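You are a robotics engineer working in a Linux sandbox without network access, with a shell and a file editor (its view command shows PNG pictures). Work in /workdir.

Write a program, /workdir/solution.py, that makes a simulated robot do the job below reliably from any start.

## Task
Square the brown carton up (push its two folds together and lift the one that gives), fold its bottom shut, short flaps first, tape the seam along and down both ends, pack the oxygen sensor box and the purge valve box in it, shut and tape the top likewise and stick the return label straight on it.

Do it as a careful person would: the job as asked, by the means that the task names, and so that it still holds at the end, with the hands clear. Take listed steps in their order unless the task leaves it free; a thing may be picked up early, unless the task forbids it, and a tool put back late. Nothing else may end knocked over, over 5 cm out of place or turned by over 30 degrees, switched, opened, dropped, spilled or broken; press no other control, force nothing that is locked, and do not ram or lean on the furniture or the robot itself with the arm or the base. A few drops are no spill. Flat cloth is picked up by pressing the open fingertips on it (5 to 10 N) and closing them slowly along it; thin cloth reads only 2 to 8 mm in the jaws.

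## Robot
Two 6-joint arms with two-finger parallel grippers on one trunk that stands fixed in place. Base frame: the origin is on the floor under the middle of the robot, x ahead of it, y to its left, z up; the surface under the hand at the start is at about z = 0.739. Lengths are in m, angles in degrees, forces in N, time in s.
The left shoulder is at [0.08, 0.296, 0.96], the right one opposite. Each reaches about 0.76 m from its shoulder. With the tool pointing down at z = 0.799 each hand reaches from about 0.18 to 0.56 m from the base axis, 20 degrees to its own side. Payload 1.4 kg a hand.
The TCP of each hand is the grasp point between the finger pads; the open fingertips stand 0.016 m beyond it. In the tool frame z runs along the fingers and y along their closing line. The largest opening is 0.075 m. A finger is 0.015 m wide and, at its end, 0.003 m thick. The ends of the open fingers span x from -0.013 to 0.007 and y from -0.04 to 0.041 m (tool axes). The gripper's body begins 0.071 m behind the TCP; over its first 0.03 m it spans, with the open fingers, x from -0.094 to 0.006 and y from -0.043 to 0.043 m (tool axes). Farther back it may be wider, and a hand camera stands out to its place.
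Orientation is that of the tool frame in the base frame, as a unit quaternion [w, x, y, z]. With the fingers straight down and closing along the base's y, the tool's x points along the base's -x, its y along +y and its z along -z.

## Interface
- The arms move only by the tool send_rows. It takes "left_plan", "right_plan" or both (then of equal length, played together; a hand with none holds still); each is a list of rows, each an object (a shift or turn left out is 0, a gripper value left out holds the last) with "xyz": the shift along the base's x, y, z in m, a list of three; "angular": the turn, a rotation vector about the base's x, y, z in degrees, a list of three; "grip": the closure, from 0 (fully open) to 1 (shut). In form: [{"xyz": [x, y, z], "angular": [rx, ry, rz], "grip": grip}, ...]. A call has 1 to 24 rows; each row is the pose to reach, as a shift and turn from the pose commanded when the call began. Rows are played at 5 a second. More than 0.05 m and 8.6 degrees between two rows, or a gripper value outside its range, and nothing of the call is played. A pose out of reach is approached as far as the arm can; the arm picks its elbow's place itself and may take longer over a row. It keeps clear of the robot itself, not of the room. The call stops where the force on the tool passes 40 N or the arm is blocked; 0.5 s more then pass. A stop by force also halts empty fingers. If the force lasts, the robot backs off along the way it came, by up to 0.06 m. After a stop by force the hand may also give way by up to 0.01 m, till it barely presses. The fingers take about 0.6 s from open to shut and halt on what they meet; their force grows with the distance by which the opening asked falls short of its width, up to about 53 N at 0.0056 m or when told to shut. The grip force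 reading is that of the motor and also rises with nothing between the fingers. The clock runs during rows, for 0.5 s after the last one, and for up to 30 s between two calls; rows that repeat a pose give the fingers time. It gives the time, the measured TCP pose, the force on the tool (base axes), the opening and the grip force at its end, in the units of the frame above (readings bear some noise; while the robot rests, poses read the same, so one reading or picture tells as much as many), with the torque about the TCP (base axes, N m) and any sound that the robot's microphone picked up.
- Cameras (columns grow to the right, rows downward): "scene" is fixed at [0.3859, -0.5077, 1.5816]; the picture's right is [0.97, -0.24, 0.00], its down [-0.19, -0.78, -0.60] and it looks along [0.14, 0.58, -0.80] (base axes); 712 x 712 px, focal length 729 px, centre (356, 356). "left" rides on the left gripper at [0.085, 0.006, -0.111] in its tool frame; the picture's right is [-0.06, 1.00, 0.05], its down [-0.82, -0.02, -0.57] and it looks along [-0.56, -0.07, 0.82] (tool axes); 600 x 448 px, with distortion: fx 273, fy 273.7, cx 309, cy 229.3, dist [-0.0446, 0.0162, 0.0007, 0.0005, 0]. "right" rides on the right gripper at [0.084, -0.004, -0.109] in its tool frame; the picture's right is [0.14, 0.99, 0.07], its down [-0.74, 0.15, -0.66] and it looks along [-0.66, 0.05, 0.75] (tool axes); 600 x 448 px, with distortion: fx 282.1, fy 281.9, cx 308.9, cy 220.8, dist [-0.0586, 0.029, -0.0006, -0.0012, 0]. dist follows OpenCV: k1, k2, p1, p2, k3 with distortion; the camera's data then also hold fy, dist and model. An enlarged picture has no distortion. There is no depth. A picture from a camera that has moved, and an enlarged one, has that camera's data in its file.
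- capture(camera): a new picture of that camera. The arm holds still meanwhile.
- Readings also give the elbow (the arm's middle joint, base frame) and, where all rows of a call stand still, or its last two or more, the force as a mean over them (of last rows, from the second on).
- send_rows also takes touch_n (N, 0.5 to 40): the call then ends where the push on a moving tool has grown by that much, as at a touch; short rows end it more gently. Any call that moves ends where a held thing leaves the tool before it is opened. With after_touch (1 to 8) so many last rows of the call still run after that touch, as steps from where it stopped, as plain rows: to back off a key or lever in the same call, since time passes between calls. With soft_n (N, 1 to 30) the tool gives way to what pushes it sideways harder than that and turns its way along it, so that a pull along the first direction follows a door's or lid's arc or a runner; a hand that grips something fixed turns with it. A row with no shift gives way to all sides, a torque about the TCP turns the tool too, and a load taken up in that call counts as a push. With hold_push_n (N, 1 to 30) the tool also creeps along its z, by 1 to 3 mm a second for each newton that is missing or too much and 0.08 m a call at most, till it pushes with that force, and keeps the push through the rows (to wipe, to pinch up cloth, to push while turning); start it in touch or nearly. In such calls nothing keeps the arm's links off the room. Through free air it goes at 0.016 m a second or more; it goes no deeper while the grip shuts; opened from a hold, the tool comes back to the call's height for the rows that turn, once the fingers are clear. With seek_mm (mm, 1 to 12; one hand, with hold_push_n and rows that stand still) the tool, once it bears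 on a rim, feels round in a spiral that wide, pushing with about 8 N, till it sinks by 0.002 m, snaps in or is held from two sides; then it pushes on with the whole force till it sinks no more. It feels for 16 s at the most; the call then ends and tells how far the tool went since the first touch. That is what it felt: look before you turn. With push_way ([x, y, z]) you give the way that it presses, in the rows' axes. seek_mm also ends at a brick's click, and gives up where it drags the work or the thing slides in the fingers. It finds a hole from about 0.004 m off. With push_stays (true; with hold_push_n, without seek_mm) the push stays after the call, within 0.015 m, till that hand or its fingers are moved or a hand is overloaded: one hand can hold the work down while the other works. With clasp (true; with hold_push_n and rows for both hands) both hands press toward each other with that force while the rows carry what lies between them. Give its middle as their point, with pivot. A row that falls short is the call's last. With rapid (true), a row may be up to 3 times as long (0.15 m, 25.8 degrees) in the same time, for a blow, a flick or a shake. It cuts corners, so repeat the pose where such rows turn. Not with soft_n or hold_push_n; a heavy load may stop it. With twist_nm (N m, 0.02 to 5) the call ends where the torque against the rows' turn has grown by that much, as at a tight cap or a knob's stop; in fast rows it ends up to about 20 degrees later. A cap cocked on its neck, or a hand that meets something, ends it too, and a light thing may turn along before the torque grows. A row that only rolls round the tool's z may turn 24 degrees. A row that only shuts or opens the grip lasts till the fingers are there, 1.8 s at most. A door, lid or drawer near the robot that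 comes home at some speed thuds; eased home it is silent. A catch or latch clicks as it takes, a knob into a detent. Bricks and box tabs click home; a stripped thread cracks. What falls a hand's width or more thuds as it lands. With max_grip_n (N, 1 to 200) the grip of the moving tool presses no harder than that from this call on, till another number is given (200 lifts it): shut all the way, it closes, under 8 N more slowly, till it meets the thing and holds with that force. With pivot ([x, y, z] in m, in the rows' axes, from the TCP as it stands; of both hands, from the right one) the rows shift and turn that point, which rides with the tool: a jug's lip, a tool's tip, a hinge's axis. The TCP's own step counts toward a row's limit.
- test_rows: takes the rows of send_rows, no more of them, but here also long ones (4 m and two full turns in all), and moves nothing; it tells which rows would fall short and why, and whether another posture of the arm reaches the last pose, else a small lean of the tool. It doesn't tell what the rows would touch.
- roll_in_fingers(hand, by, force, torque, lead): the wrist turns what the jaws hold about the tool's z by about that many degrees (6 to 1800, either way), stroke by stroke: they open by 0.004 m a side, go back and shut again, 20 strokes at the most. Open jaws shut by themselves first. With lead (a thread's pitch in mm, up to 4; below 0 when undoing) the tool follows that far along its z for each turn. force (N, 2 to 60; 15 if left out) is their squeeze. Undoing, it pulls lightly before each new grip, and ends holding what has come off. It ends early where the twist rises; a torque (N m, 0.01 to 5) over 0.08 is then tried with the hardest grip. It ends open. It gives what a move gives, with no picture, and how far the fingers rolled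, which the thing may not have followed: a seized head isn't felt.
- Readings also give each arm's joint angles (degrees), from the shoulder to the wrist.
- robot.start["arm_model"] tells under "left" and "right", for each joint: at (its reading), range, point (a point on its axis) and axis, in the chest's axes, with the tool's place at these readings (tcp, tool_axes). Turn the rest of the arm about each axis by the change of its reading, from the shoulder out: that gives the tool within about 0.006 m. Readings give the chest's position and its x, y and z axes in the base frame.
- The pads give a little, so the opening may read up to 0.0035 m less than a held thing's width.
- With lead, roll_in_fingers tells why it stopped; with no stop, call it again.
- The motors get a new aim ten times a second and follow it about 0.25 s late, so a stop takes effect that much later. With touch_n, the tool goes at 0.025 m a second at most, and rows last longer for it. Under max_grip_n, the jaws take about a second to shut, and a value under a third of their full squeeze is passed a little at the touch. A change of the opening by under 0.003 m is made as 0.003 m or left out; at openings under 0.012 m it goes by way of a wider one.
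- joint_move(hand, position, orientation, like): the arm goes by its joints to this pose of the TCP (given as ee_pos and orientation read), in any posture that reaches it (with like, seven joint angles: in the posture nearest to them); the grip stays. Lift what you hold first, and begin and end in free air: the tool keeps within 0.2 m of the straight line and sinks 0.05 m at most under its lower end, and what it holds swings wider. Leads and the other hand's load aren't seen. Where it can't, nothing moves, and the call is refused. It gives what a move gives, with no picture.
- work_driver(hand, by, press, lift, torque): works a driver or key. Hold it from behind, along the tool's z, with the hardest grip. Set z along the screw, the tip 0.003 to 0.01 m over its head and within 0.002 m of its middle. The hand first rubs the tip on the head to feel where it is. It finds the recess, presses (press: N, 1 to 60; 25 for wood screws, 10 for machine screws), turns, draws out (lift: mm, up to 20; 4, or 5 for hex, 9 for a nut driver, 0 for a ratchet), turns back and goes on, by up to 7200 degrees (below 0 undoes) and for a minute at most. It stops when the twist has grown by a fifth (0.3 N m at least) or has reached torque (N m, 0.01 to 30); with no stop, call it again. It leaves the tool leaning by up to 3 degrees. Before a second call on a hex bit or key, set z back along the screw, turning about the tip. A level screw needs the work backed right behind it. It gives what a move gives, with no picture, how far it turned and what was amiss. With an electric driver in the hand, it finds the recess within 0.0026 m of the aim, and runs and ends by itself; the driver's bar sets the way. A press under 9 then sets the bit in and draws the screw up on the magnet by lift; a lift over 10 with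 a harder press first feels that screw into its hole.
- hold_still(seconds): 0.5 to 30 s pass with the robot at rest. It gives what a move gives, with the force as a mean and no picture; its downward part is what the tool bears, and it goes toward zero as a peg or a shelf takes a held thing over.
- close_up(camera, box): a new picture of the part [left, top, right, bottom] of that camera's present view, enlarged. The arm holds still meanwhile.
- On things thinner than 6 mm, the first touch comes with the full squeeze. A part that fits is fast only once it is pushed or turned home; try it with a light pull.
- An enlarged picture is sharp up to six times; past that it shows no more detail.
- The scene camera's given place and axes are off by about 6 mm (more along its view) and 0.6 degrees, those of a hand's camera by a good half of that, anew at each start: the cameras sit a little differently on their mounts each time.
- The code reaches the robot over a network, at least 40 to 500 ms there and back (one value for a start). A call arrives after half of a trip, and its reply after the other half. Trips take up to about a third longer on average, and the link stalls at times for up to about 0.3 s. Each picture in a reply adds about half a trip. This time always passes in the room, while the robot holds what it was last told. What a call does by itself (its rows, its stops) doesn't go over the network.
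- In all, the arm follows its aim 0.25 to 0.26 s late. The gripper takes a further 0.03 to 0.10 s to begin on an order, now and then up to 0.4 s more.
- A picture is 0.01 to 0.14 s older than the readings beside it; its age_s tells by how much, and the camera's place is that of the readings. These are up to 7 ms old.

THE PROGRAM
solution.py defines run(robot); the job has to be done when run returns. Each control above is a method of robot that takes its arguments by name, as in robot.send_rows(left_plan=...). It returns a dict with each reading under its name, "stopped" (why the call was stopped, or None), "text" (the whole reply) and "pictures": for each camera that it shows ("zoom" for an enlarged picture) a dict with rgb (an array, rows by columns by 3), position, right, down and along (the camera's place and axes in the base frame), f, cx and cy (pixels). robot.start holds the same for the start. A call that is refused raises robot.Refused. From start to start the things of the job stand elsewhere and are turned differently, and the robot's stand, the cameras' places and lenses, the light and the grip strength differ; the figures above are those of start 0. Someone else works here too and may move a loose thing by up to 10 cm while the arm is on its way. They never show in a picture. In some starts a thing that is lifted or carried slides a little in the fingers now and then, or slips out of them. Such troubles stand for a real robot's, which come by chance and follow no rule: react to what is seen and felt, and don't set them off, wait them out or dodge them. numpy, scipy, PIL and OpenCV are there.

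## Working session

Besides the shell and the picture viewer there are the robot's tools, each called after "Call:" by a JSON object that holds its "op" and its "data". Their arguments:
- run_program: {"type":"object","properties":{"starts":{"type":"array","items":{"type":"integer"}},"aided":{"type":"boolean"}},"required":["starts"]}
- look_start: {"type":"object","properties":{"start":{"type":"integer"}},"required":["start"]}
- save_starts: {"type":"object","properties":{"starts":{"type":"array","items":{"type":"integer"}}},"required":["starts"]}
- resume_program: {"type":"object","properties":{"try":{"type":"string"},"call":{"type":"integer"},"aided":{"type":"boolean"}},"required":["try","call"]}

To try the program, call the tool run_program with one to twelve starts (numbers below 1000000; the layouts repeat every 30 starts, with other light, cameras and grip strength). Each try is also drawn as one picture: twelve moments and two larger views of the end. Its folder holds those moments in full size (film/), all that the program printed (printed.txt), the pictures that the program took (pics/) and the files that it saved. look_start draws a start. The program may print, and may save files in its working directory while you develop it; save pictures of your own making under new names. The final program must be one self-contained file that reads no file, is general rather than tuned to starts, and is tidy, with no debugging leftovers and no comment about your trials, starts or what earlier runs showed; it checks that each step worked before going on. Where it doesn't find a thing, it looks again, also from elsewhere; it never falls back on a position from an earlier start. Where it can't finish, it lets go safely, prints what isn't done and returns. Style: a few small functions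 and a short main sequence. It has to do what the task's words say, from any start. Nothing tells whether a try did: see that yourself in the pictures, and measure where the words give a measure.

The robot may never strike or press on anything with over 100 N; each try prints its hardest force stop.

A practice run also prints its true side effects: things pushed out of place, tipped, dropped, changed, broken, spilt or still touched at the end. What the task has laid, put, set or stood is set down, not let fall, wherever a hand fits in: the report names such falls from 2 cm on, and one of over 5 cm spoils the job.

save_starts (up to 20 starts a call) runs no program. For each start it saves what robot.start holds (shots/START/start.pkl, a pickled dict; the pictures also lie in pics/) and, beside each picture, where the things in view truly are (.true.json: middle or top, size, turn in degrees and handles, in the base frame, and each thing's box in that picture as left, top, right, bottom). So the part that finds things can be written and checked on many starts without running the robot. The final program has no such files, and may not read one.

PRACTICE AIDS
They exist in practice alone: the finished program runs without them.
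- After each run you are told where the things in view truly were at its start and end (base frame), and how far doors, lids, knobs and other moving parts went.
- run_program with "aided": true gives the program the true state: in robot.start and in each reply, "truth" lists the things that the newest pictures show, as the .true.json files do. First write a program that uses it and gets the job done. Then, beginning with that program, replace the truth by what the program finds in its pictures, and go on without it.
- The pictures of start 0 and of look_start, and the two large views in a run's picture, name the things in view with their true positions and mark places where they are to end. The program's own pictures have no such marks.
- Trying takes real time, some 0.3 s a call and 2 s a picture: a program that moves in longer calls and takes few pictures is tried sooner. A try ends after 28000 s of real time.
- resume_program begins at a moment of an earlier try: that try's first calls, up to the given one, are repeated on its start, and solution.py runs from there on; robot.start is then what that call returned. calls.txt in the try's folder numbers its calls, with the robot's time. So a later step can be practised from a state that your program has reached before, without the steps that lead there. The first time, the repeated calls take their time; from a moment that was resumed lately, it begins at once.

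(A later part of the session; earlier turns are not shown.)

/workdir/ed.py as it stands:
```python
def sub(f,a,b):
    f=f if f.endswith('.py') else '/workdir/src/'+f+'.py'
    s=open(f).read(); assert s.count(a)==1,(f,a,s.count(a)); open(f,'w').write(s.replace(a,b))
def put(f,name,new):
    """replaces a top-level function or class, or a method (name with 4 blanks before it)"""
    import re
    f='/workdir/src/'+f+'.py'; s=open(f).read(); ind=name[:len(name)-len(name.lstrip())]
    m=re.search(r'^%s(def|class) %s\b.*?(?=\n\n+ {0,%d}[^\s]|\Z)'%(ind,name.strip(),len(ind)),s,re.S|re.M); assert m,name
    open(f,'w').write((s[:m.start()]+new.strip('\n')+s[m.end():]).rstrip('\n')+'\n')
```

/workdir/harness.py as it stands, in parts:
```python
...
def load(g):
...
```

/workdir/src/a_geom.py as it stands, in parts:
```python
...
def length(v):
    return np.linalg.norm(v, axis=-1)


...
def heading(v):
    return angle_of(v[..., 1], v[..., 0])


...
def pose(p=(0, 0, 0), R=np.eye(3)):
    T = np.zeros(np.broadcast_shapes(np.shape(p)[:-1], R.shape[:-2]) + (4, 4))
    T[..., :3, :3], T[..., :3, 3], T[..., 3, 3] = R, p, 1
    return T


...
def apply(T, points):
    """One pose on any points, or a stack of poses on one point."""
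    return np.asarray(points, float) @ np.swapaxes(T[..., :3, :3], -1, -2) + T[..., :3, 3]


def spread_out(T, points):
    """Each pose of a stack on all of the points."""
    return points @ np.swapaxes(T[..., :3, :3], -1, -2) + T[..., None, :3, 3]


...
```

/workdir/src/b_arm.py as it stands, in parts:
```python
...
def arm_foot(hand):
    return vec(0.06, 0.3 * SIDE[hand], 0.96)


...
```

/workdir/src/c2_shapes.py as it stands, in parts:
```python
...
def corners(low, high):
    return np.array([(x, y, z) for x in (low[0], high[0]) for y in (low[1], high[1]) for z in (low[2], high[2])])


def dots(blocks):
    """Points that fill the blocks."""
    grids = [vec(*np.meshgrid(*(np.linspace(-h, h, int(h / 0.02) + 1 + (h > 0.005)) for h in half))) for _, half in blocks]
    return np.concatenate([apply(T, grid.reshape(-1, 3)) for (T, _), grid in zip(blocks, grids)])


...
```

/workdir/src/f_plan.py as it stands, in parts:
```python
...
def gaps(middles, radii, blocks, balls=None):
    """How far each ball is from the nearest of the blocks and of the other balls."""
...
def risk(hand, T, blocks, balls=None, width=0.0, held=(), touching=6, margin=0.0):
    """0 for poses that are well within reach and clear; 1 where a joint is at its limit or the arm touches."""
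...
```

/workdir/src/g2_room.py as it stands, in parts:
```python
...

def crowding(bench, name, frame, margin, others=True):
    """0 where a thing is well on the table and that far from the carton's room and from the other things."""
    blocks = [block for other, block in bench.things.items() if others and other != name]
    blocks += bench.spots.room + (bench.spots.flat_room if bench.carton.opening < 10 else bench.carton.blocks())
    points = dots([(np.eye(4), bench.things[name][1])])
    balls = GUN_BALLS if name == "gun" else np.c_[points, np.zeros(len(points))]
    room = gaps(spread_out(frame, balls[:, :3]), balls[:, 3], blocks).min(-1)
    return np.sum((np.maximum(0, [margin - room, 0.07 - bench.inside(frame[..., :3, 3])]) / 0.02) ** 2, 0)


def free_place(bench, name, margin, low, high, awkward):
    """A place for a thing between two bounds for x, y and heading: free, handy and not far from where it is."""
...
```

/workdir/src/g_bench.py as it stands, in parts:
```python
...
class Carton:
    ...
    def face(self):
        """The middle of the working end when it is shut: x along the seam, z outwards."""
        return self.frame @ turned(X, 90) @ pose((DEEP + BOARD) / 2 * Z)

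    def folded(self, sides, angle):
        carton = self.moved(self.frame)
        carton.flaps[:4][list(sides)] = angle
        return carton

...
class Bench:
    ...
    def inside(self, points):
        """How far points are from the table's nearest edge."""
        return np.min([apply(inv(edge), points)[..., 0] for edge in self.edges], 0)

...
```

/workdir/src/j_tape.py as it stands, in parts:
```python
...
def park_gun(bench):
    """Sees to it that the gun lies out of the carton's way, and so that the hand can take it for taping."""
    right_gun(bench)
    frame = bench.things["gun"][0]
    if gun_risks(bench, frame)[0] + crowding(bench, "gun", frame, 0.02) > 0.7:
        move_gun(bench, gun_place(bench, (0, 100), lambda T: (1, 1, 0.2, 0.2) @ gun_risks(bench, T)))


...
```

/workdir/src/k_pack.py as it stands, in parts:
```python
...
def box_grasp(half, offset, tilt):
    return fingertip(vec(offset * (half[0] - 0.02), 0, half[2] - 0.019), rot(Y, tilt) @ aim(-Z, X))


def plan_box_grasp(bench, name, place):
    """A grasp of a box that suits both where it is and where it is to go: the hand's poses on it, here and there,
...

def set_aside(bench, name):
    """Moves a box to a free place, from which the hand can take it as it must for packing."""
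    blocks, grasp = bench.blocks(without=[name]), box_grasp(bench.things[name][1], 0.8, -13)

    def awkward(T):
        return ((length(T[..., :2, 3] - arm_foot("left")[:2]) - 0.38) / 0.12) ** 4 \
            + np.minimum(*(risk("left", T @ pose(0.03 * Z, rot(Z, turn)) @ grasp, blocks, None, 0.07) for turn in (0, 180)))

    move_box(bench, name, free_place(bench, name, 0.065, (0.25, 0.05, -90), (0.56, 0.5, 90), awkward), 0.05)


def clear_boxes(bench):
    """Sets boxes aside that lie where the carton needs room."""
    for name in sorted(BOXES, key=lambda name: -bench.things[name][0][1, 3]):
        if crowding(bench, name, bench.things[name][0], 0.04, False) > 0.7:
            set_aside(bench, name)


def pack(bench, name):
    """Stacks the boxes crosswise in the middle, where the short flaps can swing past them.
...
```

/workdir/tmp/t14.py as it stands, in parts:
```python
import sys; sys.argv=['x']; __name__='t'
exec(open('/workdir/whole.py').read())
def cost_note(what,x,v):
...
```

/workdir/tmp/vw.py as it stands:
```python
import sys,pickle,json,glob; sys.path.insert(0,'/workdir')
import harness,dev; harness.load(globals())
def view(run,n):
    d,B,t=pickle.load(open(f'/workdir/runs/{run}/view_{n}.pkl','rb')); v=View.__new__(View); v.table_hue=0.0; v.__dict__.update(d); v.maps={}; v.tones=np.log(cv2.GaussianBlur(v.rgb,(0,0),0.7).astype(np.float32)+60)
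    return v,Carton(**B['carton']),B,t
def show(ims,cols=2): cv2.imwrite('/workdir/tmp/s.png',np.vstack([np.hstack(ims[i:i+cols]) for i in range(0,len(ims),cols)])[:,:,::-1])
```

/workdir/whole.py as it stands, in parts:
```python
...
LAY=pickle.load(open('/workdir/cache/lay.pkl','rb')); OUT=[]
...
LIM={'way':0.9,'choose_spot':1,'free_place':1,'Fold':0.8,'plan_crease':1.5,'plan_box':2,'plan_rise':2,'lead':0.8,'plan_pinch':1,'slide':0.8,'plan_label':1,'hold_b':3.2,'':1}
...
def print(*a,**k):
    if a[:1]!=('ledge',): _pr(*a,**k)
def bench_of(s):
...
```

View /workdir/runs/137_start41/film.png

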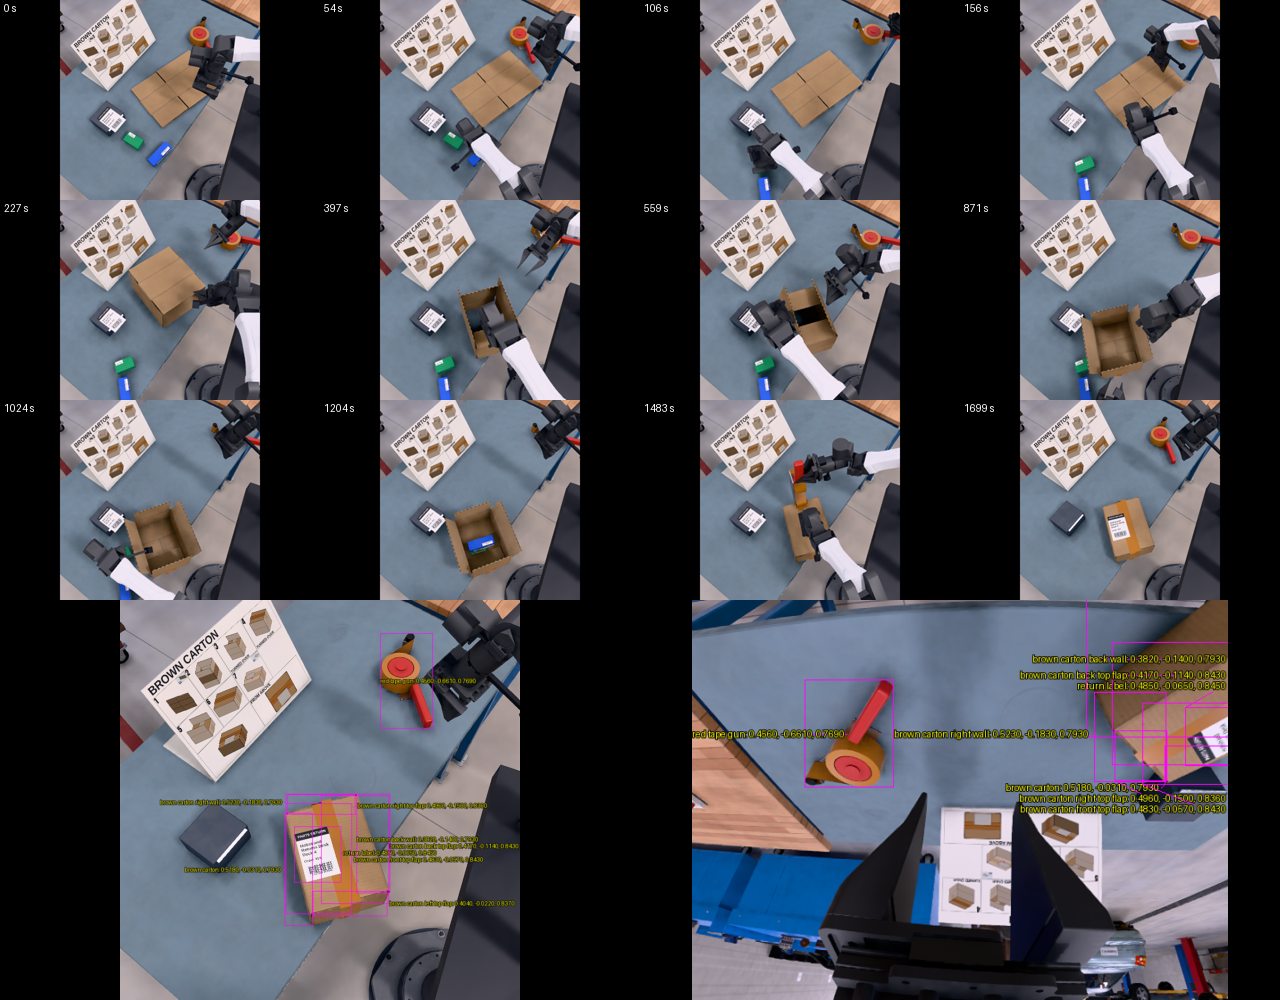

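```bash
cd /workdir && cat whole.py; ls *.py | tr '\n' ' '
```

```text
"""dry run of the whole job on recorded layouts: whole.py first last layouts..."""
import os; os.environ['OMP_NUM_THREADS']=os.environ['OPENBLAS_NUM_THREADS']='1'
exec(open('/workdir/off.py').read())
import time,glob
LAY=pickle.load(open('/workdir/cache/lay.pkl','rb')); OUT=[]
exec(open('/workdir/costs.py').read())
LIM={'way':0.9,'choose_spot':1,'free_place':1,'Fold':0.8,'plan_crease':1.5,'plan_box':2,'plan_rise':2,'lead':0.8,'plan_pinch':1,'slide':0.8,'plan_label':1,'hold_b':3.2,'':1}
def cost_note(what,hand,value):
    if value>=[l for k,l in LIM.items() if what.startswith(k)][0]: OUT.append(f"{what} {hand if isinstance(hand,str) or what in('plan_crease','plan_box_grasp') else ''} {value:.1f}")
Bench.find=lambda *a:None
Bench.see_carton=lambda s,*a:[s.look(h,s.carton.frame[:3,3],vec(*SIDES[0])+0.5*SIDE[h]*Y,0.4) for h in HANDS]
View=lambda *a:None
def _take(s,name,hand,grasp,width,force): s.loads[hand]=name,grasp; s.arms.grip(hand,1-width/0.075)
Bench.take=_take
match_carton=lambda v,c:(1,c); read_flaps=lambda v,c:c; true_grasp=lambda v,g:g; seam_is_taped=lambda B:True
_ledge=hold_ledge
def hold_ledge(B): _ledge(B); return B.arms["left"].tip()[2]-0.003
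_play=Arms.play
def play(s,waiting,*a):
    worst=1
    for row in waiting[::2]+waiting[-1:]:
        b=[arm_balls(h,solve_joints(h,row.get(h,s[h].told))[0],s[h].width) for h in HANDS]
        d=length(b[0][0][24:,None]-b[1][0][24:])-b[0][1][24:,None]-b[1][1][24:]; worst=min(worst,d.min())
    if worst<0.012:
        f=sys._getframe(2); OUT.append(f'ARMS {f.f_back.f_code.co_name}:{f.f_back.f_lineno}/{f.f_code.co_name} {1000*worst:.0f}')
    return _play(s,waiting,*a)
Arms.play=play
_pr=print
def print(*a,**k):
    if a[:1]!=('ledge',): _pr(*a,**k)
def bench_of(s):
    C,things,E=LAY[s]; st=dev.start(s%20); R=FakeRobot(st); A=R.A=Arms(R)
    for h in HANDS: A[h].mount=inv(A[h].read)@camera_pose(st['pictures'][h])
    for f in sorted(glob.glob(f'/workdir/runs/1[0-9][0-9]_start{s}/step_0.pkl'))[-1:]:
        for h,a in pickle.load(open(f,'rb'))[2].items(): A[h].zero,A[h].stand=a['zero'],a['stand']; A[h].goal=A[h].at()
    A.swing(dict(left=1,right=1),**{h:tool_pose(h,vec(*q)) for h,q in zip(HANDS,LOOKOUTS[-1])})
    B=Bench(A,C,E); B.things=dict(things)
    B.things['leaflet']=things['leaflet'][0]@turned(Y,-60)@pose((0.15,0,-0.02)),vec(0.15,0.22,0.02)
    B.things['feeder']=things['label'][0]@pose((0.026,0,-FEEDER[2])),FEEDER; B.spots=Spots(B); return B
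if __name__=='__main__':
  for s in map(int,sys.argv[2:]):
    t0=time.time(); OUT.clear(); B=bench_of(s)
    for k,(name,step) in enumerate(STEPS[:int(sys.argv[1])]):
        OUT.append(f'#{k}')
        try: step(B)
        except Failed as e: OUT.append(f'FAILED {e}')
    print(s,'; '.join(OUT).replace('; #',' #').replace('  ',' '),'%.0fs %d calls'%(time.time()-t0,B.arms.robot.n),flush=True)
addlay.py costs.py dev.py dry.py ed.py exp.py full.py gy.py harness.py lg.py mkstep.py off.py plan.py seen.py sheet.py solution.py whole.py wy.py xp.py 
```

```bash
cd /workdir && cat > tmp/aside.py <<'EOF'
__name__='t'; exec(open('/workdir/whole.py').read())
def mix(i,j):
    C,th,E=LAY[j]; M=LAY[i][2][0]@inv(E[0]); M=LAY[i][2][1]@inv(E[1]); M=pose(M[:3,3],rot(Z,heading(M[:3,0])))
    LAY[100+j]=M@C,{k:(M@T,h) for k,(T,h) in th.items()},LAY[i][2]; return 100+j
def mv(B,name,place,h):
    OUT.append('mv %s %.1f'%(name,plan_box_grasp(B,name,place)[2])); B.things[name]=place,B.things[name][1]
move_box=mv
def draw(B,old):
    im=np.full((330,400,3),255,np.uint8); P=lambda p:np.stack([(0.6-p[...,1])*400,(0.9-p[...,0])*400],-1).astype(np.int32)
    def blk(b,c): cv2.polylines(im,[cv2.convexHull(P(apply(b[0],corners(-b[1],b[1]))))],True,c)
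    for e in B.edges: cv2.polylines(im,[P(apply(e,vec(0,(-2,2),0)))],False,(0,0,0))
    for b in B.spots.room+B.spots.flat_room[-2:]: blk(b,(200,160,90))
    for k,b in B.things.items(): blk(b,dict(green=(0,170,0),blue=(0,0,255)).get(k,(90,90,90)))
    for k in BOXES: blk(old[k],(210,210,210))
    return im
ims=[]
for a in sys.argv[1:]:
    s=mix(*map(int,a.split(','))) if ',' in a else int(a)
    OUT.clear(); B=bench_of(s); OUT.clear(); old=dict(B.things); clear_boxes(B); ims.append(draw(B,old)); cv2.putText(ims[-1],a,(5,20),0,0.6,(0,0,0))
    B.carton=Carton(B.spots.packing,90,(-27,0,-27,0,90,90,90,90))
    for name in ('green','blue'):
        place=B.carton.face()@pose((0,0.02,0.003-DEEP+0.02+0.04*(name=='blue')),rot(Z,90)); OUT.append('%s %.1f'%(name,plan_box_grasp(B,name,place)[2])); B.things[name]=place,B.things[name][1]
    print(a,'; '.join(o for o in OUT if not o.startswith('plan_box')))
ims+=[ims[0]*0]*(-len(ims)%4)
cv2.imwrite('/workdir/tmp/s.png',np.vstack([np.hstack(ims[i:i+4]) for i in range(0,min(12,len(ims)),4)])[:,:,::-1])
EOF
python3 -c "
import pickle;print(sorted(pickle.load(open('cache/lay.pkl','rb'))))"; python3 tmp/aside.py 11 8 7 14 1 3 10 9 2 0 4 5 6 12 13 15 16 17 18 19
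```

```text
[0, 1, 2, 3, 4, 5, 6, 7, 8, 9, 10, 11, 12, 13, 14, 15, 16, 18]
11 mv blue 0.0; free_place  7.1; mv green 0.0; green 7.2; blue 0.0
8 mv green 0.0; green 0.3; blue 1.4
7 mv blue 0.0; green 0.6; blue 0.0
14 mv green 0.0; mv blue 0.0; green 0.3; blue 0.0
1 mv blue 0.0; mv green 0.0; green 0.4; blue 0.0
3 mv green 0.0; green 0.4; blue 0.0
10 mv green 0.0; mv blue 0.0; green 0.3; blue 0.0
9 mv green 0.2; mv blue 0.0; green 0.3; blue 0.0
2 mv green 0.0; green 0.5; blue 0.0
0 mv green 0.0; green 0.4; blue 0.1
4 mv blue 0.0; green 1.8; blue 0.0
5 mv blue 0.0; green 0.7; blue 0.0
6 mv green 0.0; mv blue 0.0; green 0.5; blue 0.0
12 mv blue 0.0; green 0.4; blue 0.0
13 green 2.8; blue 0.0
15 mv blue 0.0; green 0.4; blue 0.0
16 mv green 0.0; green 0.5; blue 0.0Traceback (most recent call last):
  File "/workdir/tmp/aside.py", line 19, in <module>
    OUT.clear(); B=bench_of(s); OUT.clear(); old=dict(B.things); clear_boxes(B); ims.append(draw(B,old)); cv2.putText(ims[-1],a,(5,20),0,0.6,(0,0,0))
                   ~~~~~~~~^^^
  File "<string>", line 32, in bench_of
KeyError: 17
```

View /workdir/tmp/s.png

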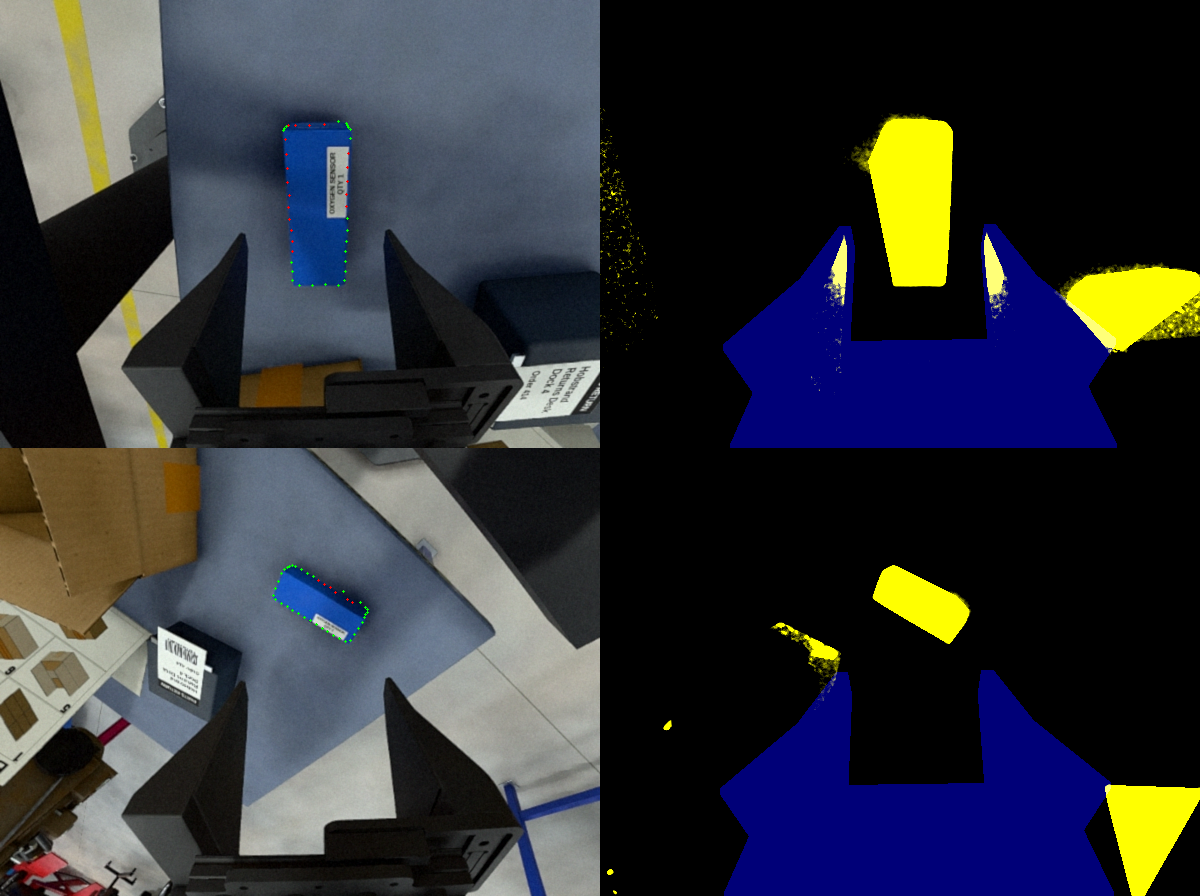

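```bash
cd /workdir && cat addlay.py; python3 addlay.py 130_start17 130_start19 2>&1 | tail -2; python3 tmp/aside.py 11 8 7 14 1 3 10 9 4 13 17 19 | tail -3
```

```text
exec(open('/workdir/tmp/vw.py').read())
LAY=pickle.load(open('/workdir/cache/lay.pkl','rb'))
for f in sorted(glob.glob('/workdir/runs/1[0-9][0-9]_start*/step_0.pkl')):
    s=int(f.split('_start')[1].split('/')[0])%30; n,d,a=pickle.load(open(f,'rb')); t=dict(d['things'])
    if int(f.split('/')[-2][:3])<109: continue
    t['leaflet']=t['leaflet'][0]@inv(turned(Y,-60)@pose((0.15,0,-0.02))),None; LAY[s]=Carton(**d['carton']).front(),t,d['edges']
pickle.dump(LAY,open('/workdir/cache/lay.pkl','wb'))
13 green 2.7; blue 0.0
17 mv blue 0.0; green 0.4; blue 0.0
19 mv blue 0.0; green 2.2; blue 0.0
```

View /workdir/tmp/s.png

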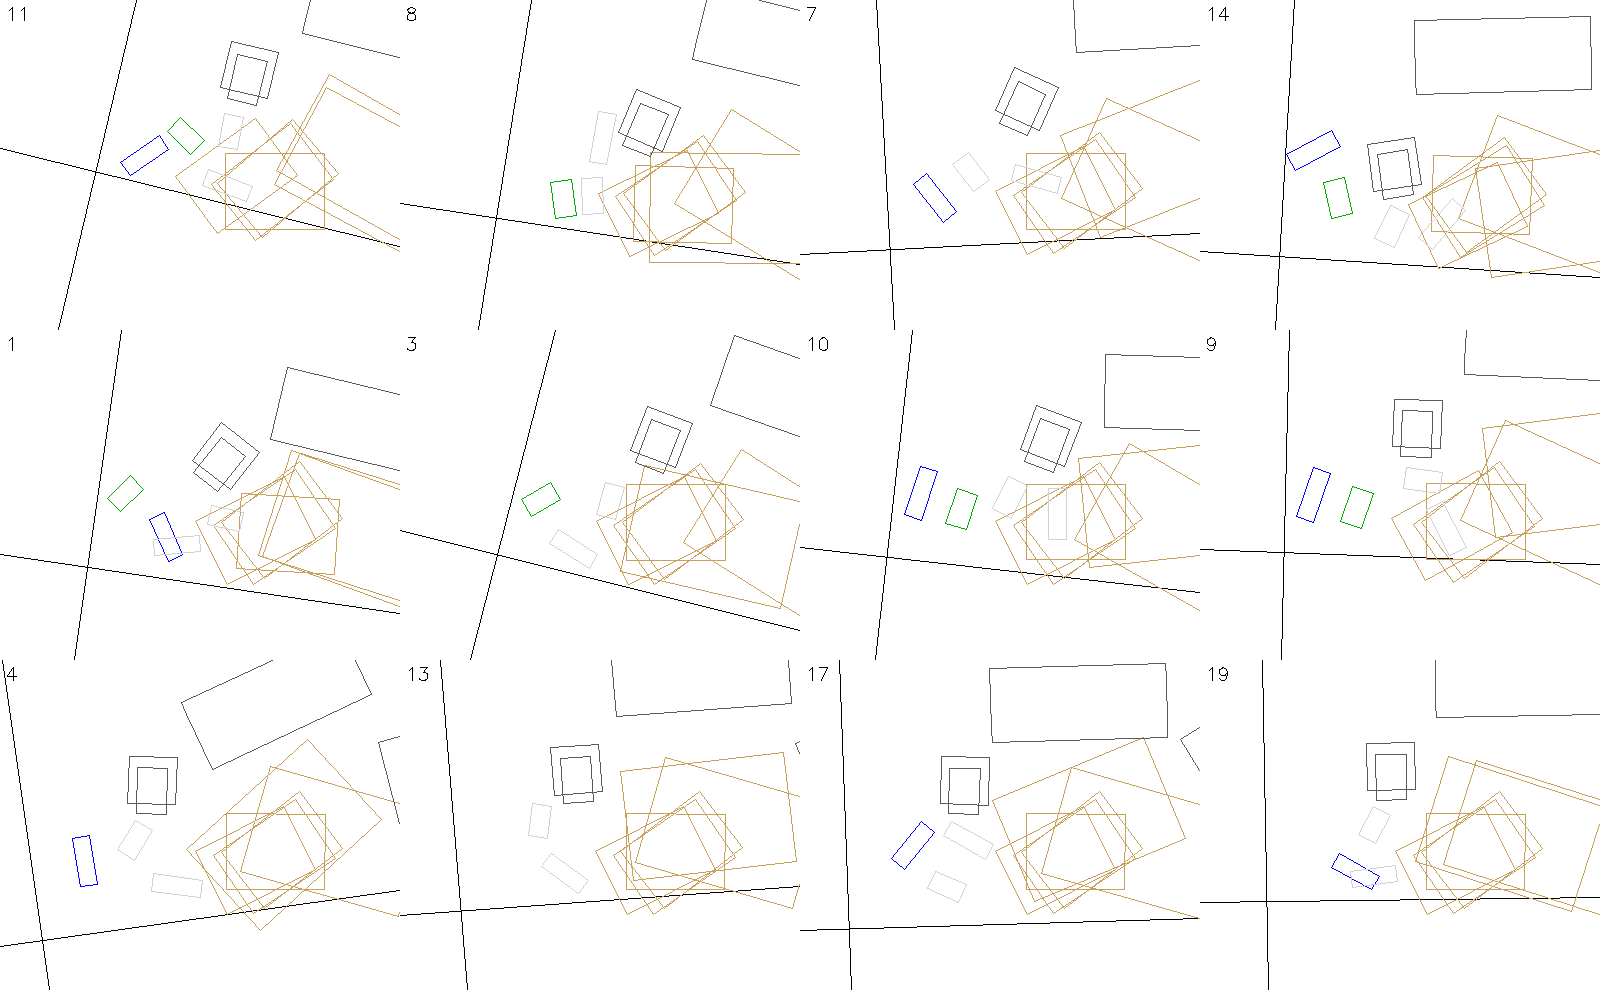

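```bash
cd /workdir && python3 - <<'EOF'
from ed import *
put('g2_room','crowding','''
def crowding(bench, name, frame, margin, others=True):
    """0 where a thing is well on the table, that far from the carton's room and clear of the other things."""
    neighbours = [block for other, block in bench.things.items() if others and other != name]
    room = bench.spots.room + (bench.spots.flat_room if bench.carton.opening < 10 else bench.carton.blocks())
    points = dots([(np.eye(4), bench.things[name][1])])
    balls = GUN_BALLS if name == "gun" else np.c_[points, np.zeros(len(points))]
    lacks = [wanted - gaps(spread_out(frame, balls[:, :3]), balls[:, 3], blocks).min(-1)
             for blocks, wanted in ((room, margin), (neighbours, min(margin, 0.035)))]
    return np.sum((np.maximum(0, lacks + [0.07 - bench.inside(frame[..., :3, 3])]) / 0.02) ** 2, 0)
''')
put('k_pack','set_aside','''
def set_aside(bench, name):
    """Moves a box to a free place, from which the hand can take it as it must for packing."""
    spread = Carton(bench.spots.packing, 90, np.repeat((0, 90), 4)).folded((FRONT, BACK), -30)
    blocks, grasp = bench.blocks(without=[name]) + spread.blocks(), box_grasp(bench.things[name][1], 0.8, -13)

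    def awkward(T):
        risks = [risk("left", T @ pose(0.03 * Z, rot(Z, turn)) @ grasp, blocks, None, 0.07, margin=0.01) for turn in (0, 180)]
        return ((length(T[..., :2, 3] - arm_foot("left")[:2]) - 0.38) / 0.12) ** 4 + 2 * np.minimum(*risks)

    move_box(bench, name, free_place(bench, name, 0.065, (0.25, 0.05, -90), (0.58, 0.5, 90), awkward), 0.05)
''')
EOF
sed -i 's/for k in BOXES: blk(old\[k\],(210,210,210))/for k in BOXES: old[k] is B.things[k] or blk(old[k],(210,210,210))/' tmp/aside.py
python3 tmp/aside.py 11 8 7 14 1 3 11,9 11,10 11,14 3,9 1,14 11,6 10 9 2 0 4 5 6 12 13 15 16 17 18 19
```

```text
11 mv blue 0.0; free_place  4.2; mv green 0.1; green 3.2; blue 0.0
8 mv green 0.0; green 0.3; blue 1.5
7 mv blue 0.0; green 0.6; blue 0.0
14 mv green 0.0; mv blue 0.0; green 0.4; blue 0.0
1 mv blue 0.0; mv green 0.0; green 0.4; blue 0.0
3 mv green 0.0; green 0.4; blue 0.0
11,9 mv green 2.3; free_place  4.8; mv blue 5.0; green 0.8; blue 0.0
11,10 mv green 0.0; free_place  4.8; mv blue 18.1; green 0.9; blue 0.0
11,14 mv green 0.0; free_place  3.5; mv blue 0.0; green 0.5; blue 0.0
3,9 mv green 0.1; mv blue 0.0; green 0.3; blue 0.0
1,14 mv green 0.0; mv blue 0.0; green 0.4; blue 0.0
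11,6 mv green 0.0; free_place  3.3; mv blue 0.1; green 0.5; blue 0.0
10 mv green 0.0; mv blue 0.0; green 0.3; blue 0.0
9 mv green 0.2; mv blue 0.0; green 0.3; blue 0.0
2 mv green 0.0; green 0.4; blue 0.0
0 mv green 0.0; green 0.4; blue 0.1
4 mv blue 0.0; green 1.8; blue 0.0
5 mv blue 0.0; green 0.7; blue 0.0
6 mv green 0.0; mv blue 0.0; green 0.5; blue 0.0
12 mv blue 0.0; green 0.4; blue 0.0
13 green 2.7; blue 0.0
15 mv blue 0.0; green 0.4; blue 0.0
16 mv green 0.0; green 0.5; blue 0.0
17 mv blue 0.0; green 0.4; blue 0.0
18 green 0.5; blue 0.0
19 mv blue 0.0; green 2.2; blue 0.0
```

View /workdir/tmp/s.png

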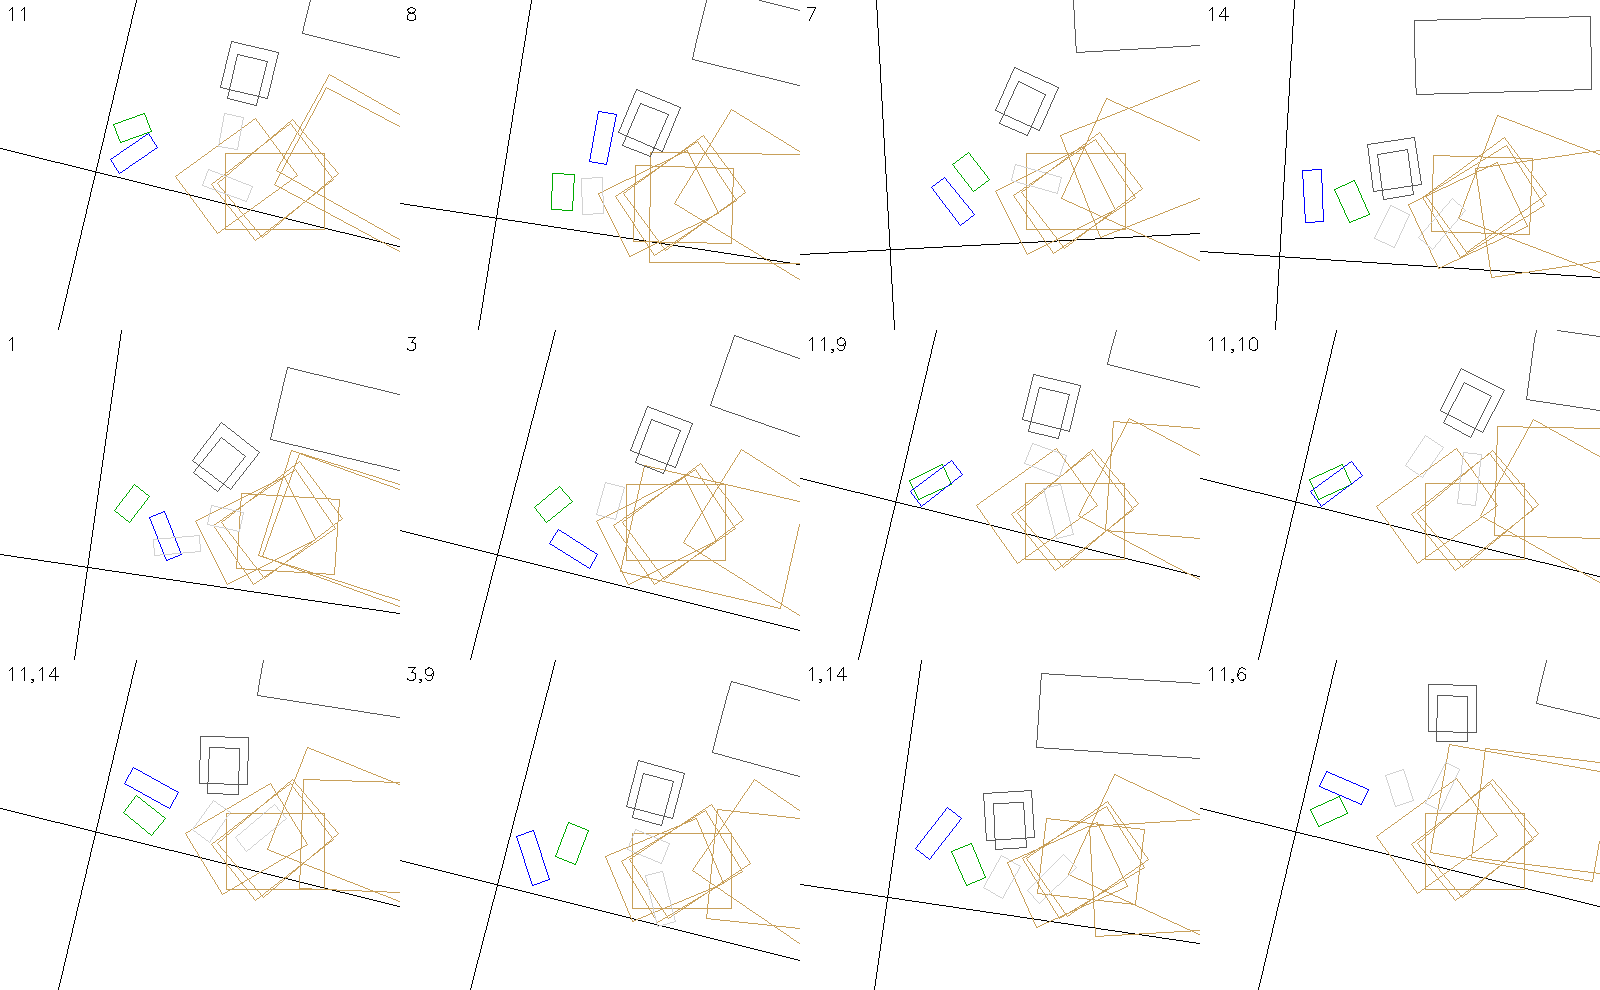

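```bash
cd /workdir && python3 - <<'EOF'
from ed import *
put('g2_room','crowding','''
def crowding(bench, name, frame, margin, others=True):
    """0 where a thing is well on the table, that far from the carton's room and clear of the other things."""
    neighbours = [block for other, block in bench.things.items() if others and other != name]
    room = bench.spots.room + (bench.spots.flat_room if bench.carton.opening < 10 else bench.carton.blocks())
    points = dots([(np.eye(4), bench.things[name][1])])
    balls = GUN_BALLS if name == "gun" else np.c_[points, np.zeros(len(points))]
    to_room, to_others = (gaps(spread_out(frame, balls[:, :3]), balls[:, 3], blocks).min(-1) for blocks in (room, neighbours))
    lacks = margin - to_room, 2 * (min(margin, 0.035) - to_others), 0.07 - bench.inside(frame[..., :3, 3])
    return np.sum((np.maximum(0, lacks) / 0.02) ** 2, 0)
''')
put('k_pack','set_aside','''
def set_aside(bench, name, *later):
    """Moves a box to a free place, from which the hand can take it as it must for packing.
    It leaves such a place beside it for a box that is to follow."""
    spread = Carton(bench.spots.packing, 90, np.repeat((0, 90), 4)).folded((FRONT, BACK), -30)
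    blocks, grasp = bench.blocks(without=[name]) + spread.blocks(), box_grasp(bench.things[name][1], 0.8, -13)

    def awkward(T):
        risks = [risk("left", T @ pose(0.03 * Z, rot(Z, turn)) @ grasp, blocks, None, 0.07, margin=0.01) for turn in (0, 180)]
        return ((length(T[..., :2, 3] - arm_foot("left")[:2]) - 0.38) / 0.12) ** 4 + 2 * np.minimum(*risks)

    def cost(T):
        beside = T @ pose(vec(0, [[-0.08], [0.08]], 0))
        return awkward(T) + sum(np.min(crowding(bench, other, beside, 0.065) + awkward(beside), 0) for other in later)

    move_box(bench, name, free_place(bench, name, 0.065, (0.25, 0.05, -90), (0.58, 0.5, 90), cost), 0.05)
''')
put('k_pack','clear_boxes','''
def clear_boxes(bench):
    """Sets boxes aside that lie where the carton needs room, the leftmost first."""
    names = [name for name in BOXES if crowding(bench, name, bench.things[name][0], 0.04, False) > 0.7]
    names.sort(key=lambda name: bench.things[name][0][1, 3])
    while names:
        set_aside(bench, names.pop(), *names)
''')
EOF
time python3 tmp/aside.py 11 8 7 14 1 3 11,9 11,10 11,14 3,9 1,14 11,6 10 9 2 0 4 5 6 12 13 15 16 17 18 19
```

```text
11 free_place  3.1; mv blue 0.0; mv green 0.0; green 0.4; blue 0.0
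8 mv green 0.0; green 0.3; blue 1.5
7 mv blue 0.0; green 0.6; blue 0.0
14 mv green 0.0; mv blue 0.0; green 0.4; blue 0.0
1 mv blue 0.0; mv green 0.0; green 0.4; blue 0.0
3 mv green 0.0; green 0.4; blue 0.0
11,9 free_place  3.1; mv green 2.3; free_place  2.4; mv blue 0.0; green 0.3; blue 0.0
11,10 free_place  3.0; mv green 0.0; free_place  2.5; mv blue 0.0; green 0.3; blue 0.0
11,14 free_place  2.8; mv green 0.0; free_place  2.3; mv blue 0.0; green 0.3; blue 0.0
3,9 mv green 0.1; mv blue 0.0; green 0.3; blue 0.0
1,14 mv green 0.0; mv blue 0.0; green 0.6; blue 0.0
11,6 free_place  3.0; mv green 0.0; free_place  2.2; mv blue 0.0; green 0.5; blue 0.0
10 mv green 0.0; mv blue 0.0; green 0.3; blue 0.0
9 mv green 0.2; mv blue 0.0; green 0.3; blue 0.0
2 mv green 0.0; green 0.4; blue 0.0
0 mv green 0.0; green 0.4; blue 0.1
4 mv blue 0.0; green 1.8; blue 0.0
5 mv blue 0.0; green 0.7; blue 0.0
6 mv green 0.0; mv blue 0.0; green 0.5; blue 0.0
12 mv blue 0.0; green 0.4; blue 0.0
13 green 2.7; blue 0.0
15 mv blue 0.0; green 0.4; blue 0.0
16 mv green 0.0; green 0.5; blue 0.0
17 mv blue 0.0; green 0.4; blue 0.0
18 green 0.5; blue 0.0
19 mv blue 0.0; green 2.2; blue 0.0
real	0m25.604s
user	0m24.952s
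sys	0m0.230s
```

View /workdir/tmp/s.png

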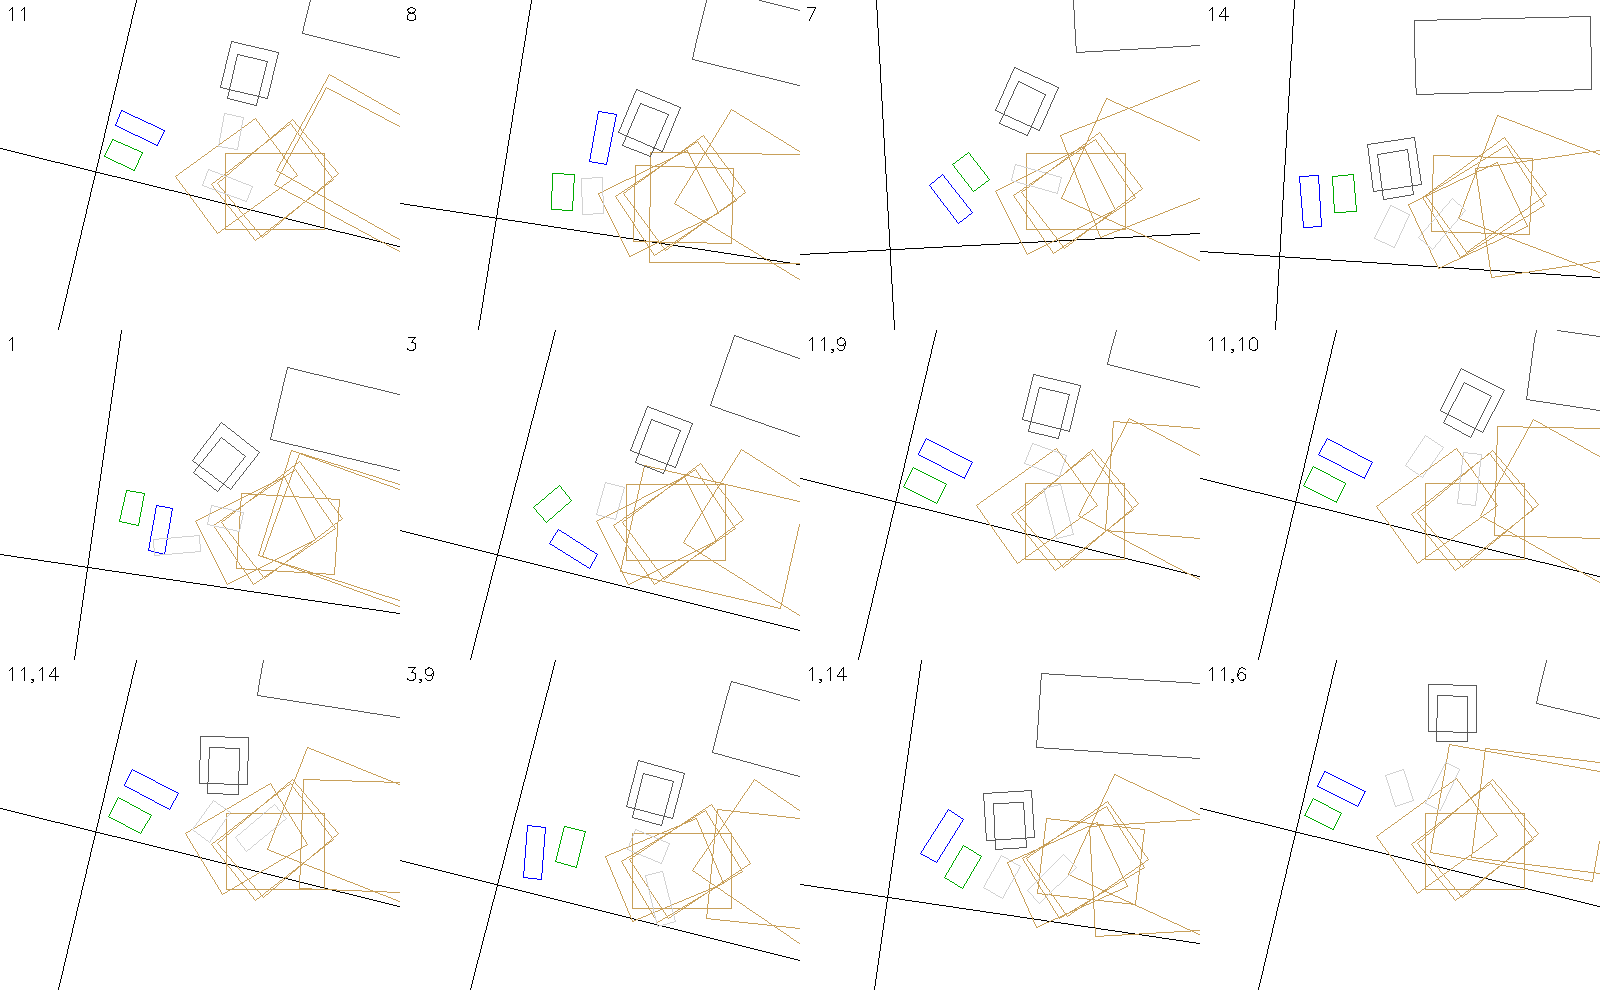

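```bash
cd /workdir && python3 - <<'EOF'
from ed import *
sub('/workdir/whole.py','''if __name__=='__main__':
  for s in map(int,sys.argv[2:]):
    t0=time.time(); OUT.clear(); B=bench_of(s)''','''def mix(i,j):
    C,th,E=LAY[j]; M=LAY[i][2][1]@inv(E[1]); M=pose(M[:3,3],rot(Z,heading(M[:3,0])))
    LAY[100+j]=M@C,{k:(M@T,h) for k,(T,h) in th.items()},LAY[i][2]; return 100+j
if __name__=='__main__':
  if os.environ.get('HI'): LIM={'way':2,'choose_spot':9.5,'free_place':3.5,'Fold':1.2,'plan_crease':2.2,'plan_box':3,'plan_rise':3,'lead':1.3,'plan_pinch':1.3,'slide':1.3,'plan_label':1.3,'hold_b':3.2,'':1.3}
  for s in sys.argv[2:]:
    t0=time.time(); OUT.clear(); B=bench_of(mix(*map(int,s.split(','))) if ',' in s else int(s))''')
EOF
python3 - <<'EOF' > tmp/mixes.txt
import random; random.seed(1)
for k in range(2):
    p=list(range(20)); random.shuffle(p); print(' '.join(f'{i},{j}' for i,j in enumerate(p) if i!=j))
EOF
(HI=1 timeout 570 python3 whole.py 13 $(sed -n 1p tmp/mixes.txt) > tmp/w1.txt 2>&1 & HI=1 timeout 570 python3 whole.py 13 $(sed -n 2p tmp/mixes.txt) > tmp/w2.txt 2>&1; wait); cat tmp/w1.txt tmp/w2.txt | sed -E 's/(#[0-9]+ )+#/#/g' | cut -c1-330
```

```text
0,11 #12 30s 481 calls
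1,5 #12 28s 474 calls
2,17 #12 31s 476 calls
3,19 #3; way<withdraw right 14/15 spare 19 elbow-arm -14 2.7; ARMS withdraw:153/go -11 #12 35s 496 calls
4,9 #12 32s 486 calls
5,0 #12 28s 470 calls
6,16 #12 33s 487 calls
7,1 #12 31s 481 calls
8,15 #12 32s 481 calls
9,6 #12 32s 484 calls
11,13 #7; plan_box_grasp [-0.64 35.  3.86 0.89 0.77] 11.8; free_place 6.5 #12 28s 476 calls
12,14 #12 31s 478 calls
13,12 #12 29s 466 calls
14,7 #12 31s 478 calls
15,3 #12 28s 463 calls
16,8 #12 30s 462 calls
17,2 #12 29s 476 calls
19,4 #12 28s 482 calls
0,4 #12 30s 482 calls
1,2 #3; ARMS withdraw:153/go 8 #11; plan_label_grasp 2.5 #12 32s 484 calls
2,11 #12 30s 468 calls
3,1 choose_spot 28.8 #12 31s 476 calls
4,9 #12 33s 486 calls
6,17 #12 31s 479 calls
Traceback (most recent call last):
  File "/workdir/whole.py", line 49, in <module>
    try: step(B)
         ~~~~^^^
  File "/workdir/src/j_tape.py", line 148, in return_gun
    if not close_to(bench.things["gun"][0], bench.homes["gun"], 0.015, 8):
                                            ~~~~~~~~~~~^^^^^^^
KeyError: 'gun'
```

```bash
cd /workdir && pgrep -fa whole.py; cat tmp/mixes.txt; grep -n "def set_aside" src/k_pack.py; sed -i 's/except Failed as e: OUT.append(f.FAILED {e}.)/except Failed as e: OUT.append(f"FAILED {e}"); break/' whole.py; tail -4 whole.py; L=$(sed -n 2p tmp/mixes.txt); (HI=1 timeout 500 python3 whole.py 13 $(echo $L | cut -d' ' -f7-12) > tmp/w1.txt 2>&1 & HI=1 timeout 500 python3 whole.py 13 $(echo $L | cut -d' ' -f13-) > tmp/w2.txt 2>&1; wait); cat tmp/w1.txt tmp/w2.txt | sed -E 's/(#[0-9]+ )+#/#/g' | cut -c1-330
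```

```text
0,11 1,5 2,17 3,19 4,9 5,0 6,16 7,1 8,15 9,6 11,13 12,14 13,12 14,7 15,3 16,8 17,2 19,4
0,4 1,2 2,11 3,1 4,9 6,17 7,16 8,6 9,12 10,18 11,15 12,13 13,19 14,0 15,10 16,3 17,7 18,8 19,14
71:def set_aside(bench, name, *later):
        OUT.append(f'#{k}')
        try: step(B)
        except Failed as e: OUT.append(f"FAILED {e}"); break
    print(s,'; '.join(OUT).replace('; #',' #').replace('  ',' '),'%.0fs %d calls'%(time.time()-t0,B.arms.robot.n),flush=True)
7,16 #1; clamp r 1mm 16deg; FAILED something is in the way of the right hand 2s 13 calls
8,6 #12 32s 488 calls
9,12 #12 32s 489 calls
10,18 #12 33s 495 calls
11,15 #1; FAILED something is in the way of the right hand 2s 13 calls
12,13 #7; plan_box_grasp [-0.65 -1.12 8.82 0.51 -0.27] 3.1 #12 29s 474 calls
13,19 #12 29s 469 calls
14,0 #12 30s 479 calls
15,10 #12 27s 468 calls
16,3 #12 28s 457 calls
17,7 #12 31s 470 calls
18,8 #12 28s 461 calls
19,14 #1; clamp r 1mm 13deg; FAILED something is in the way of the right hand 3s 22 calls
```

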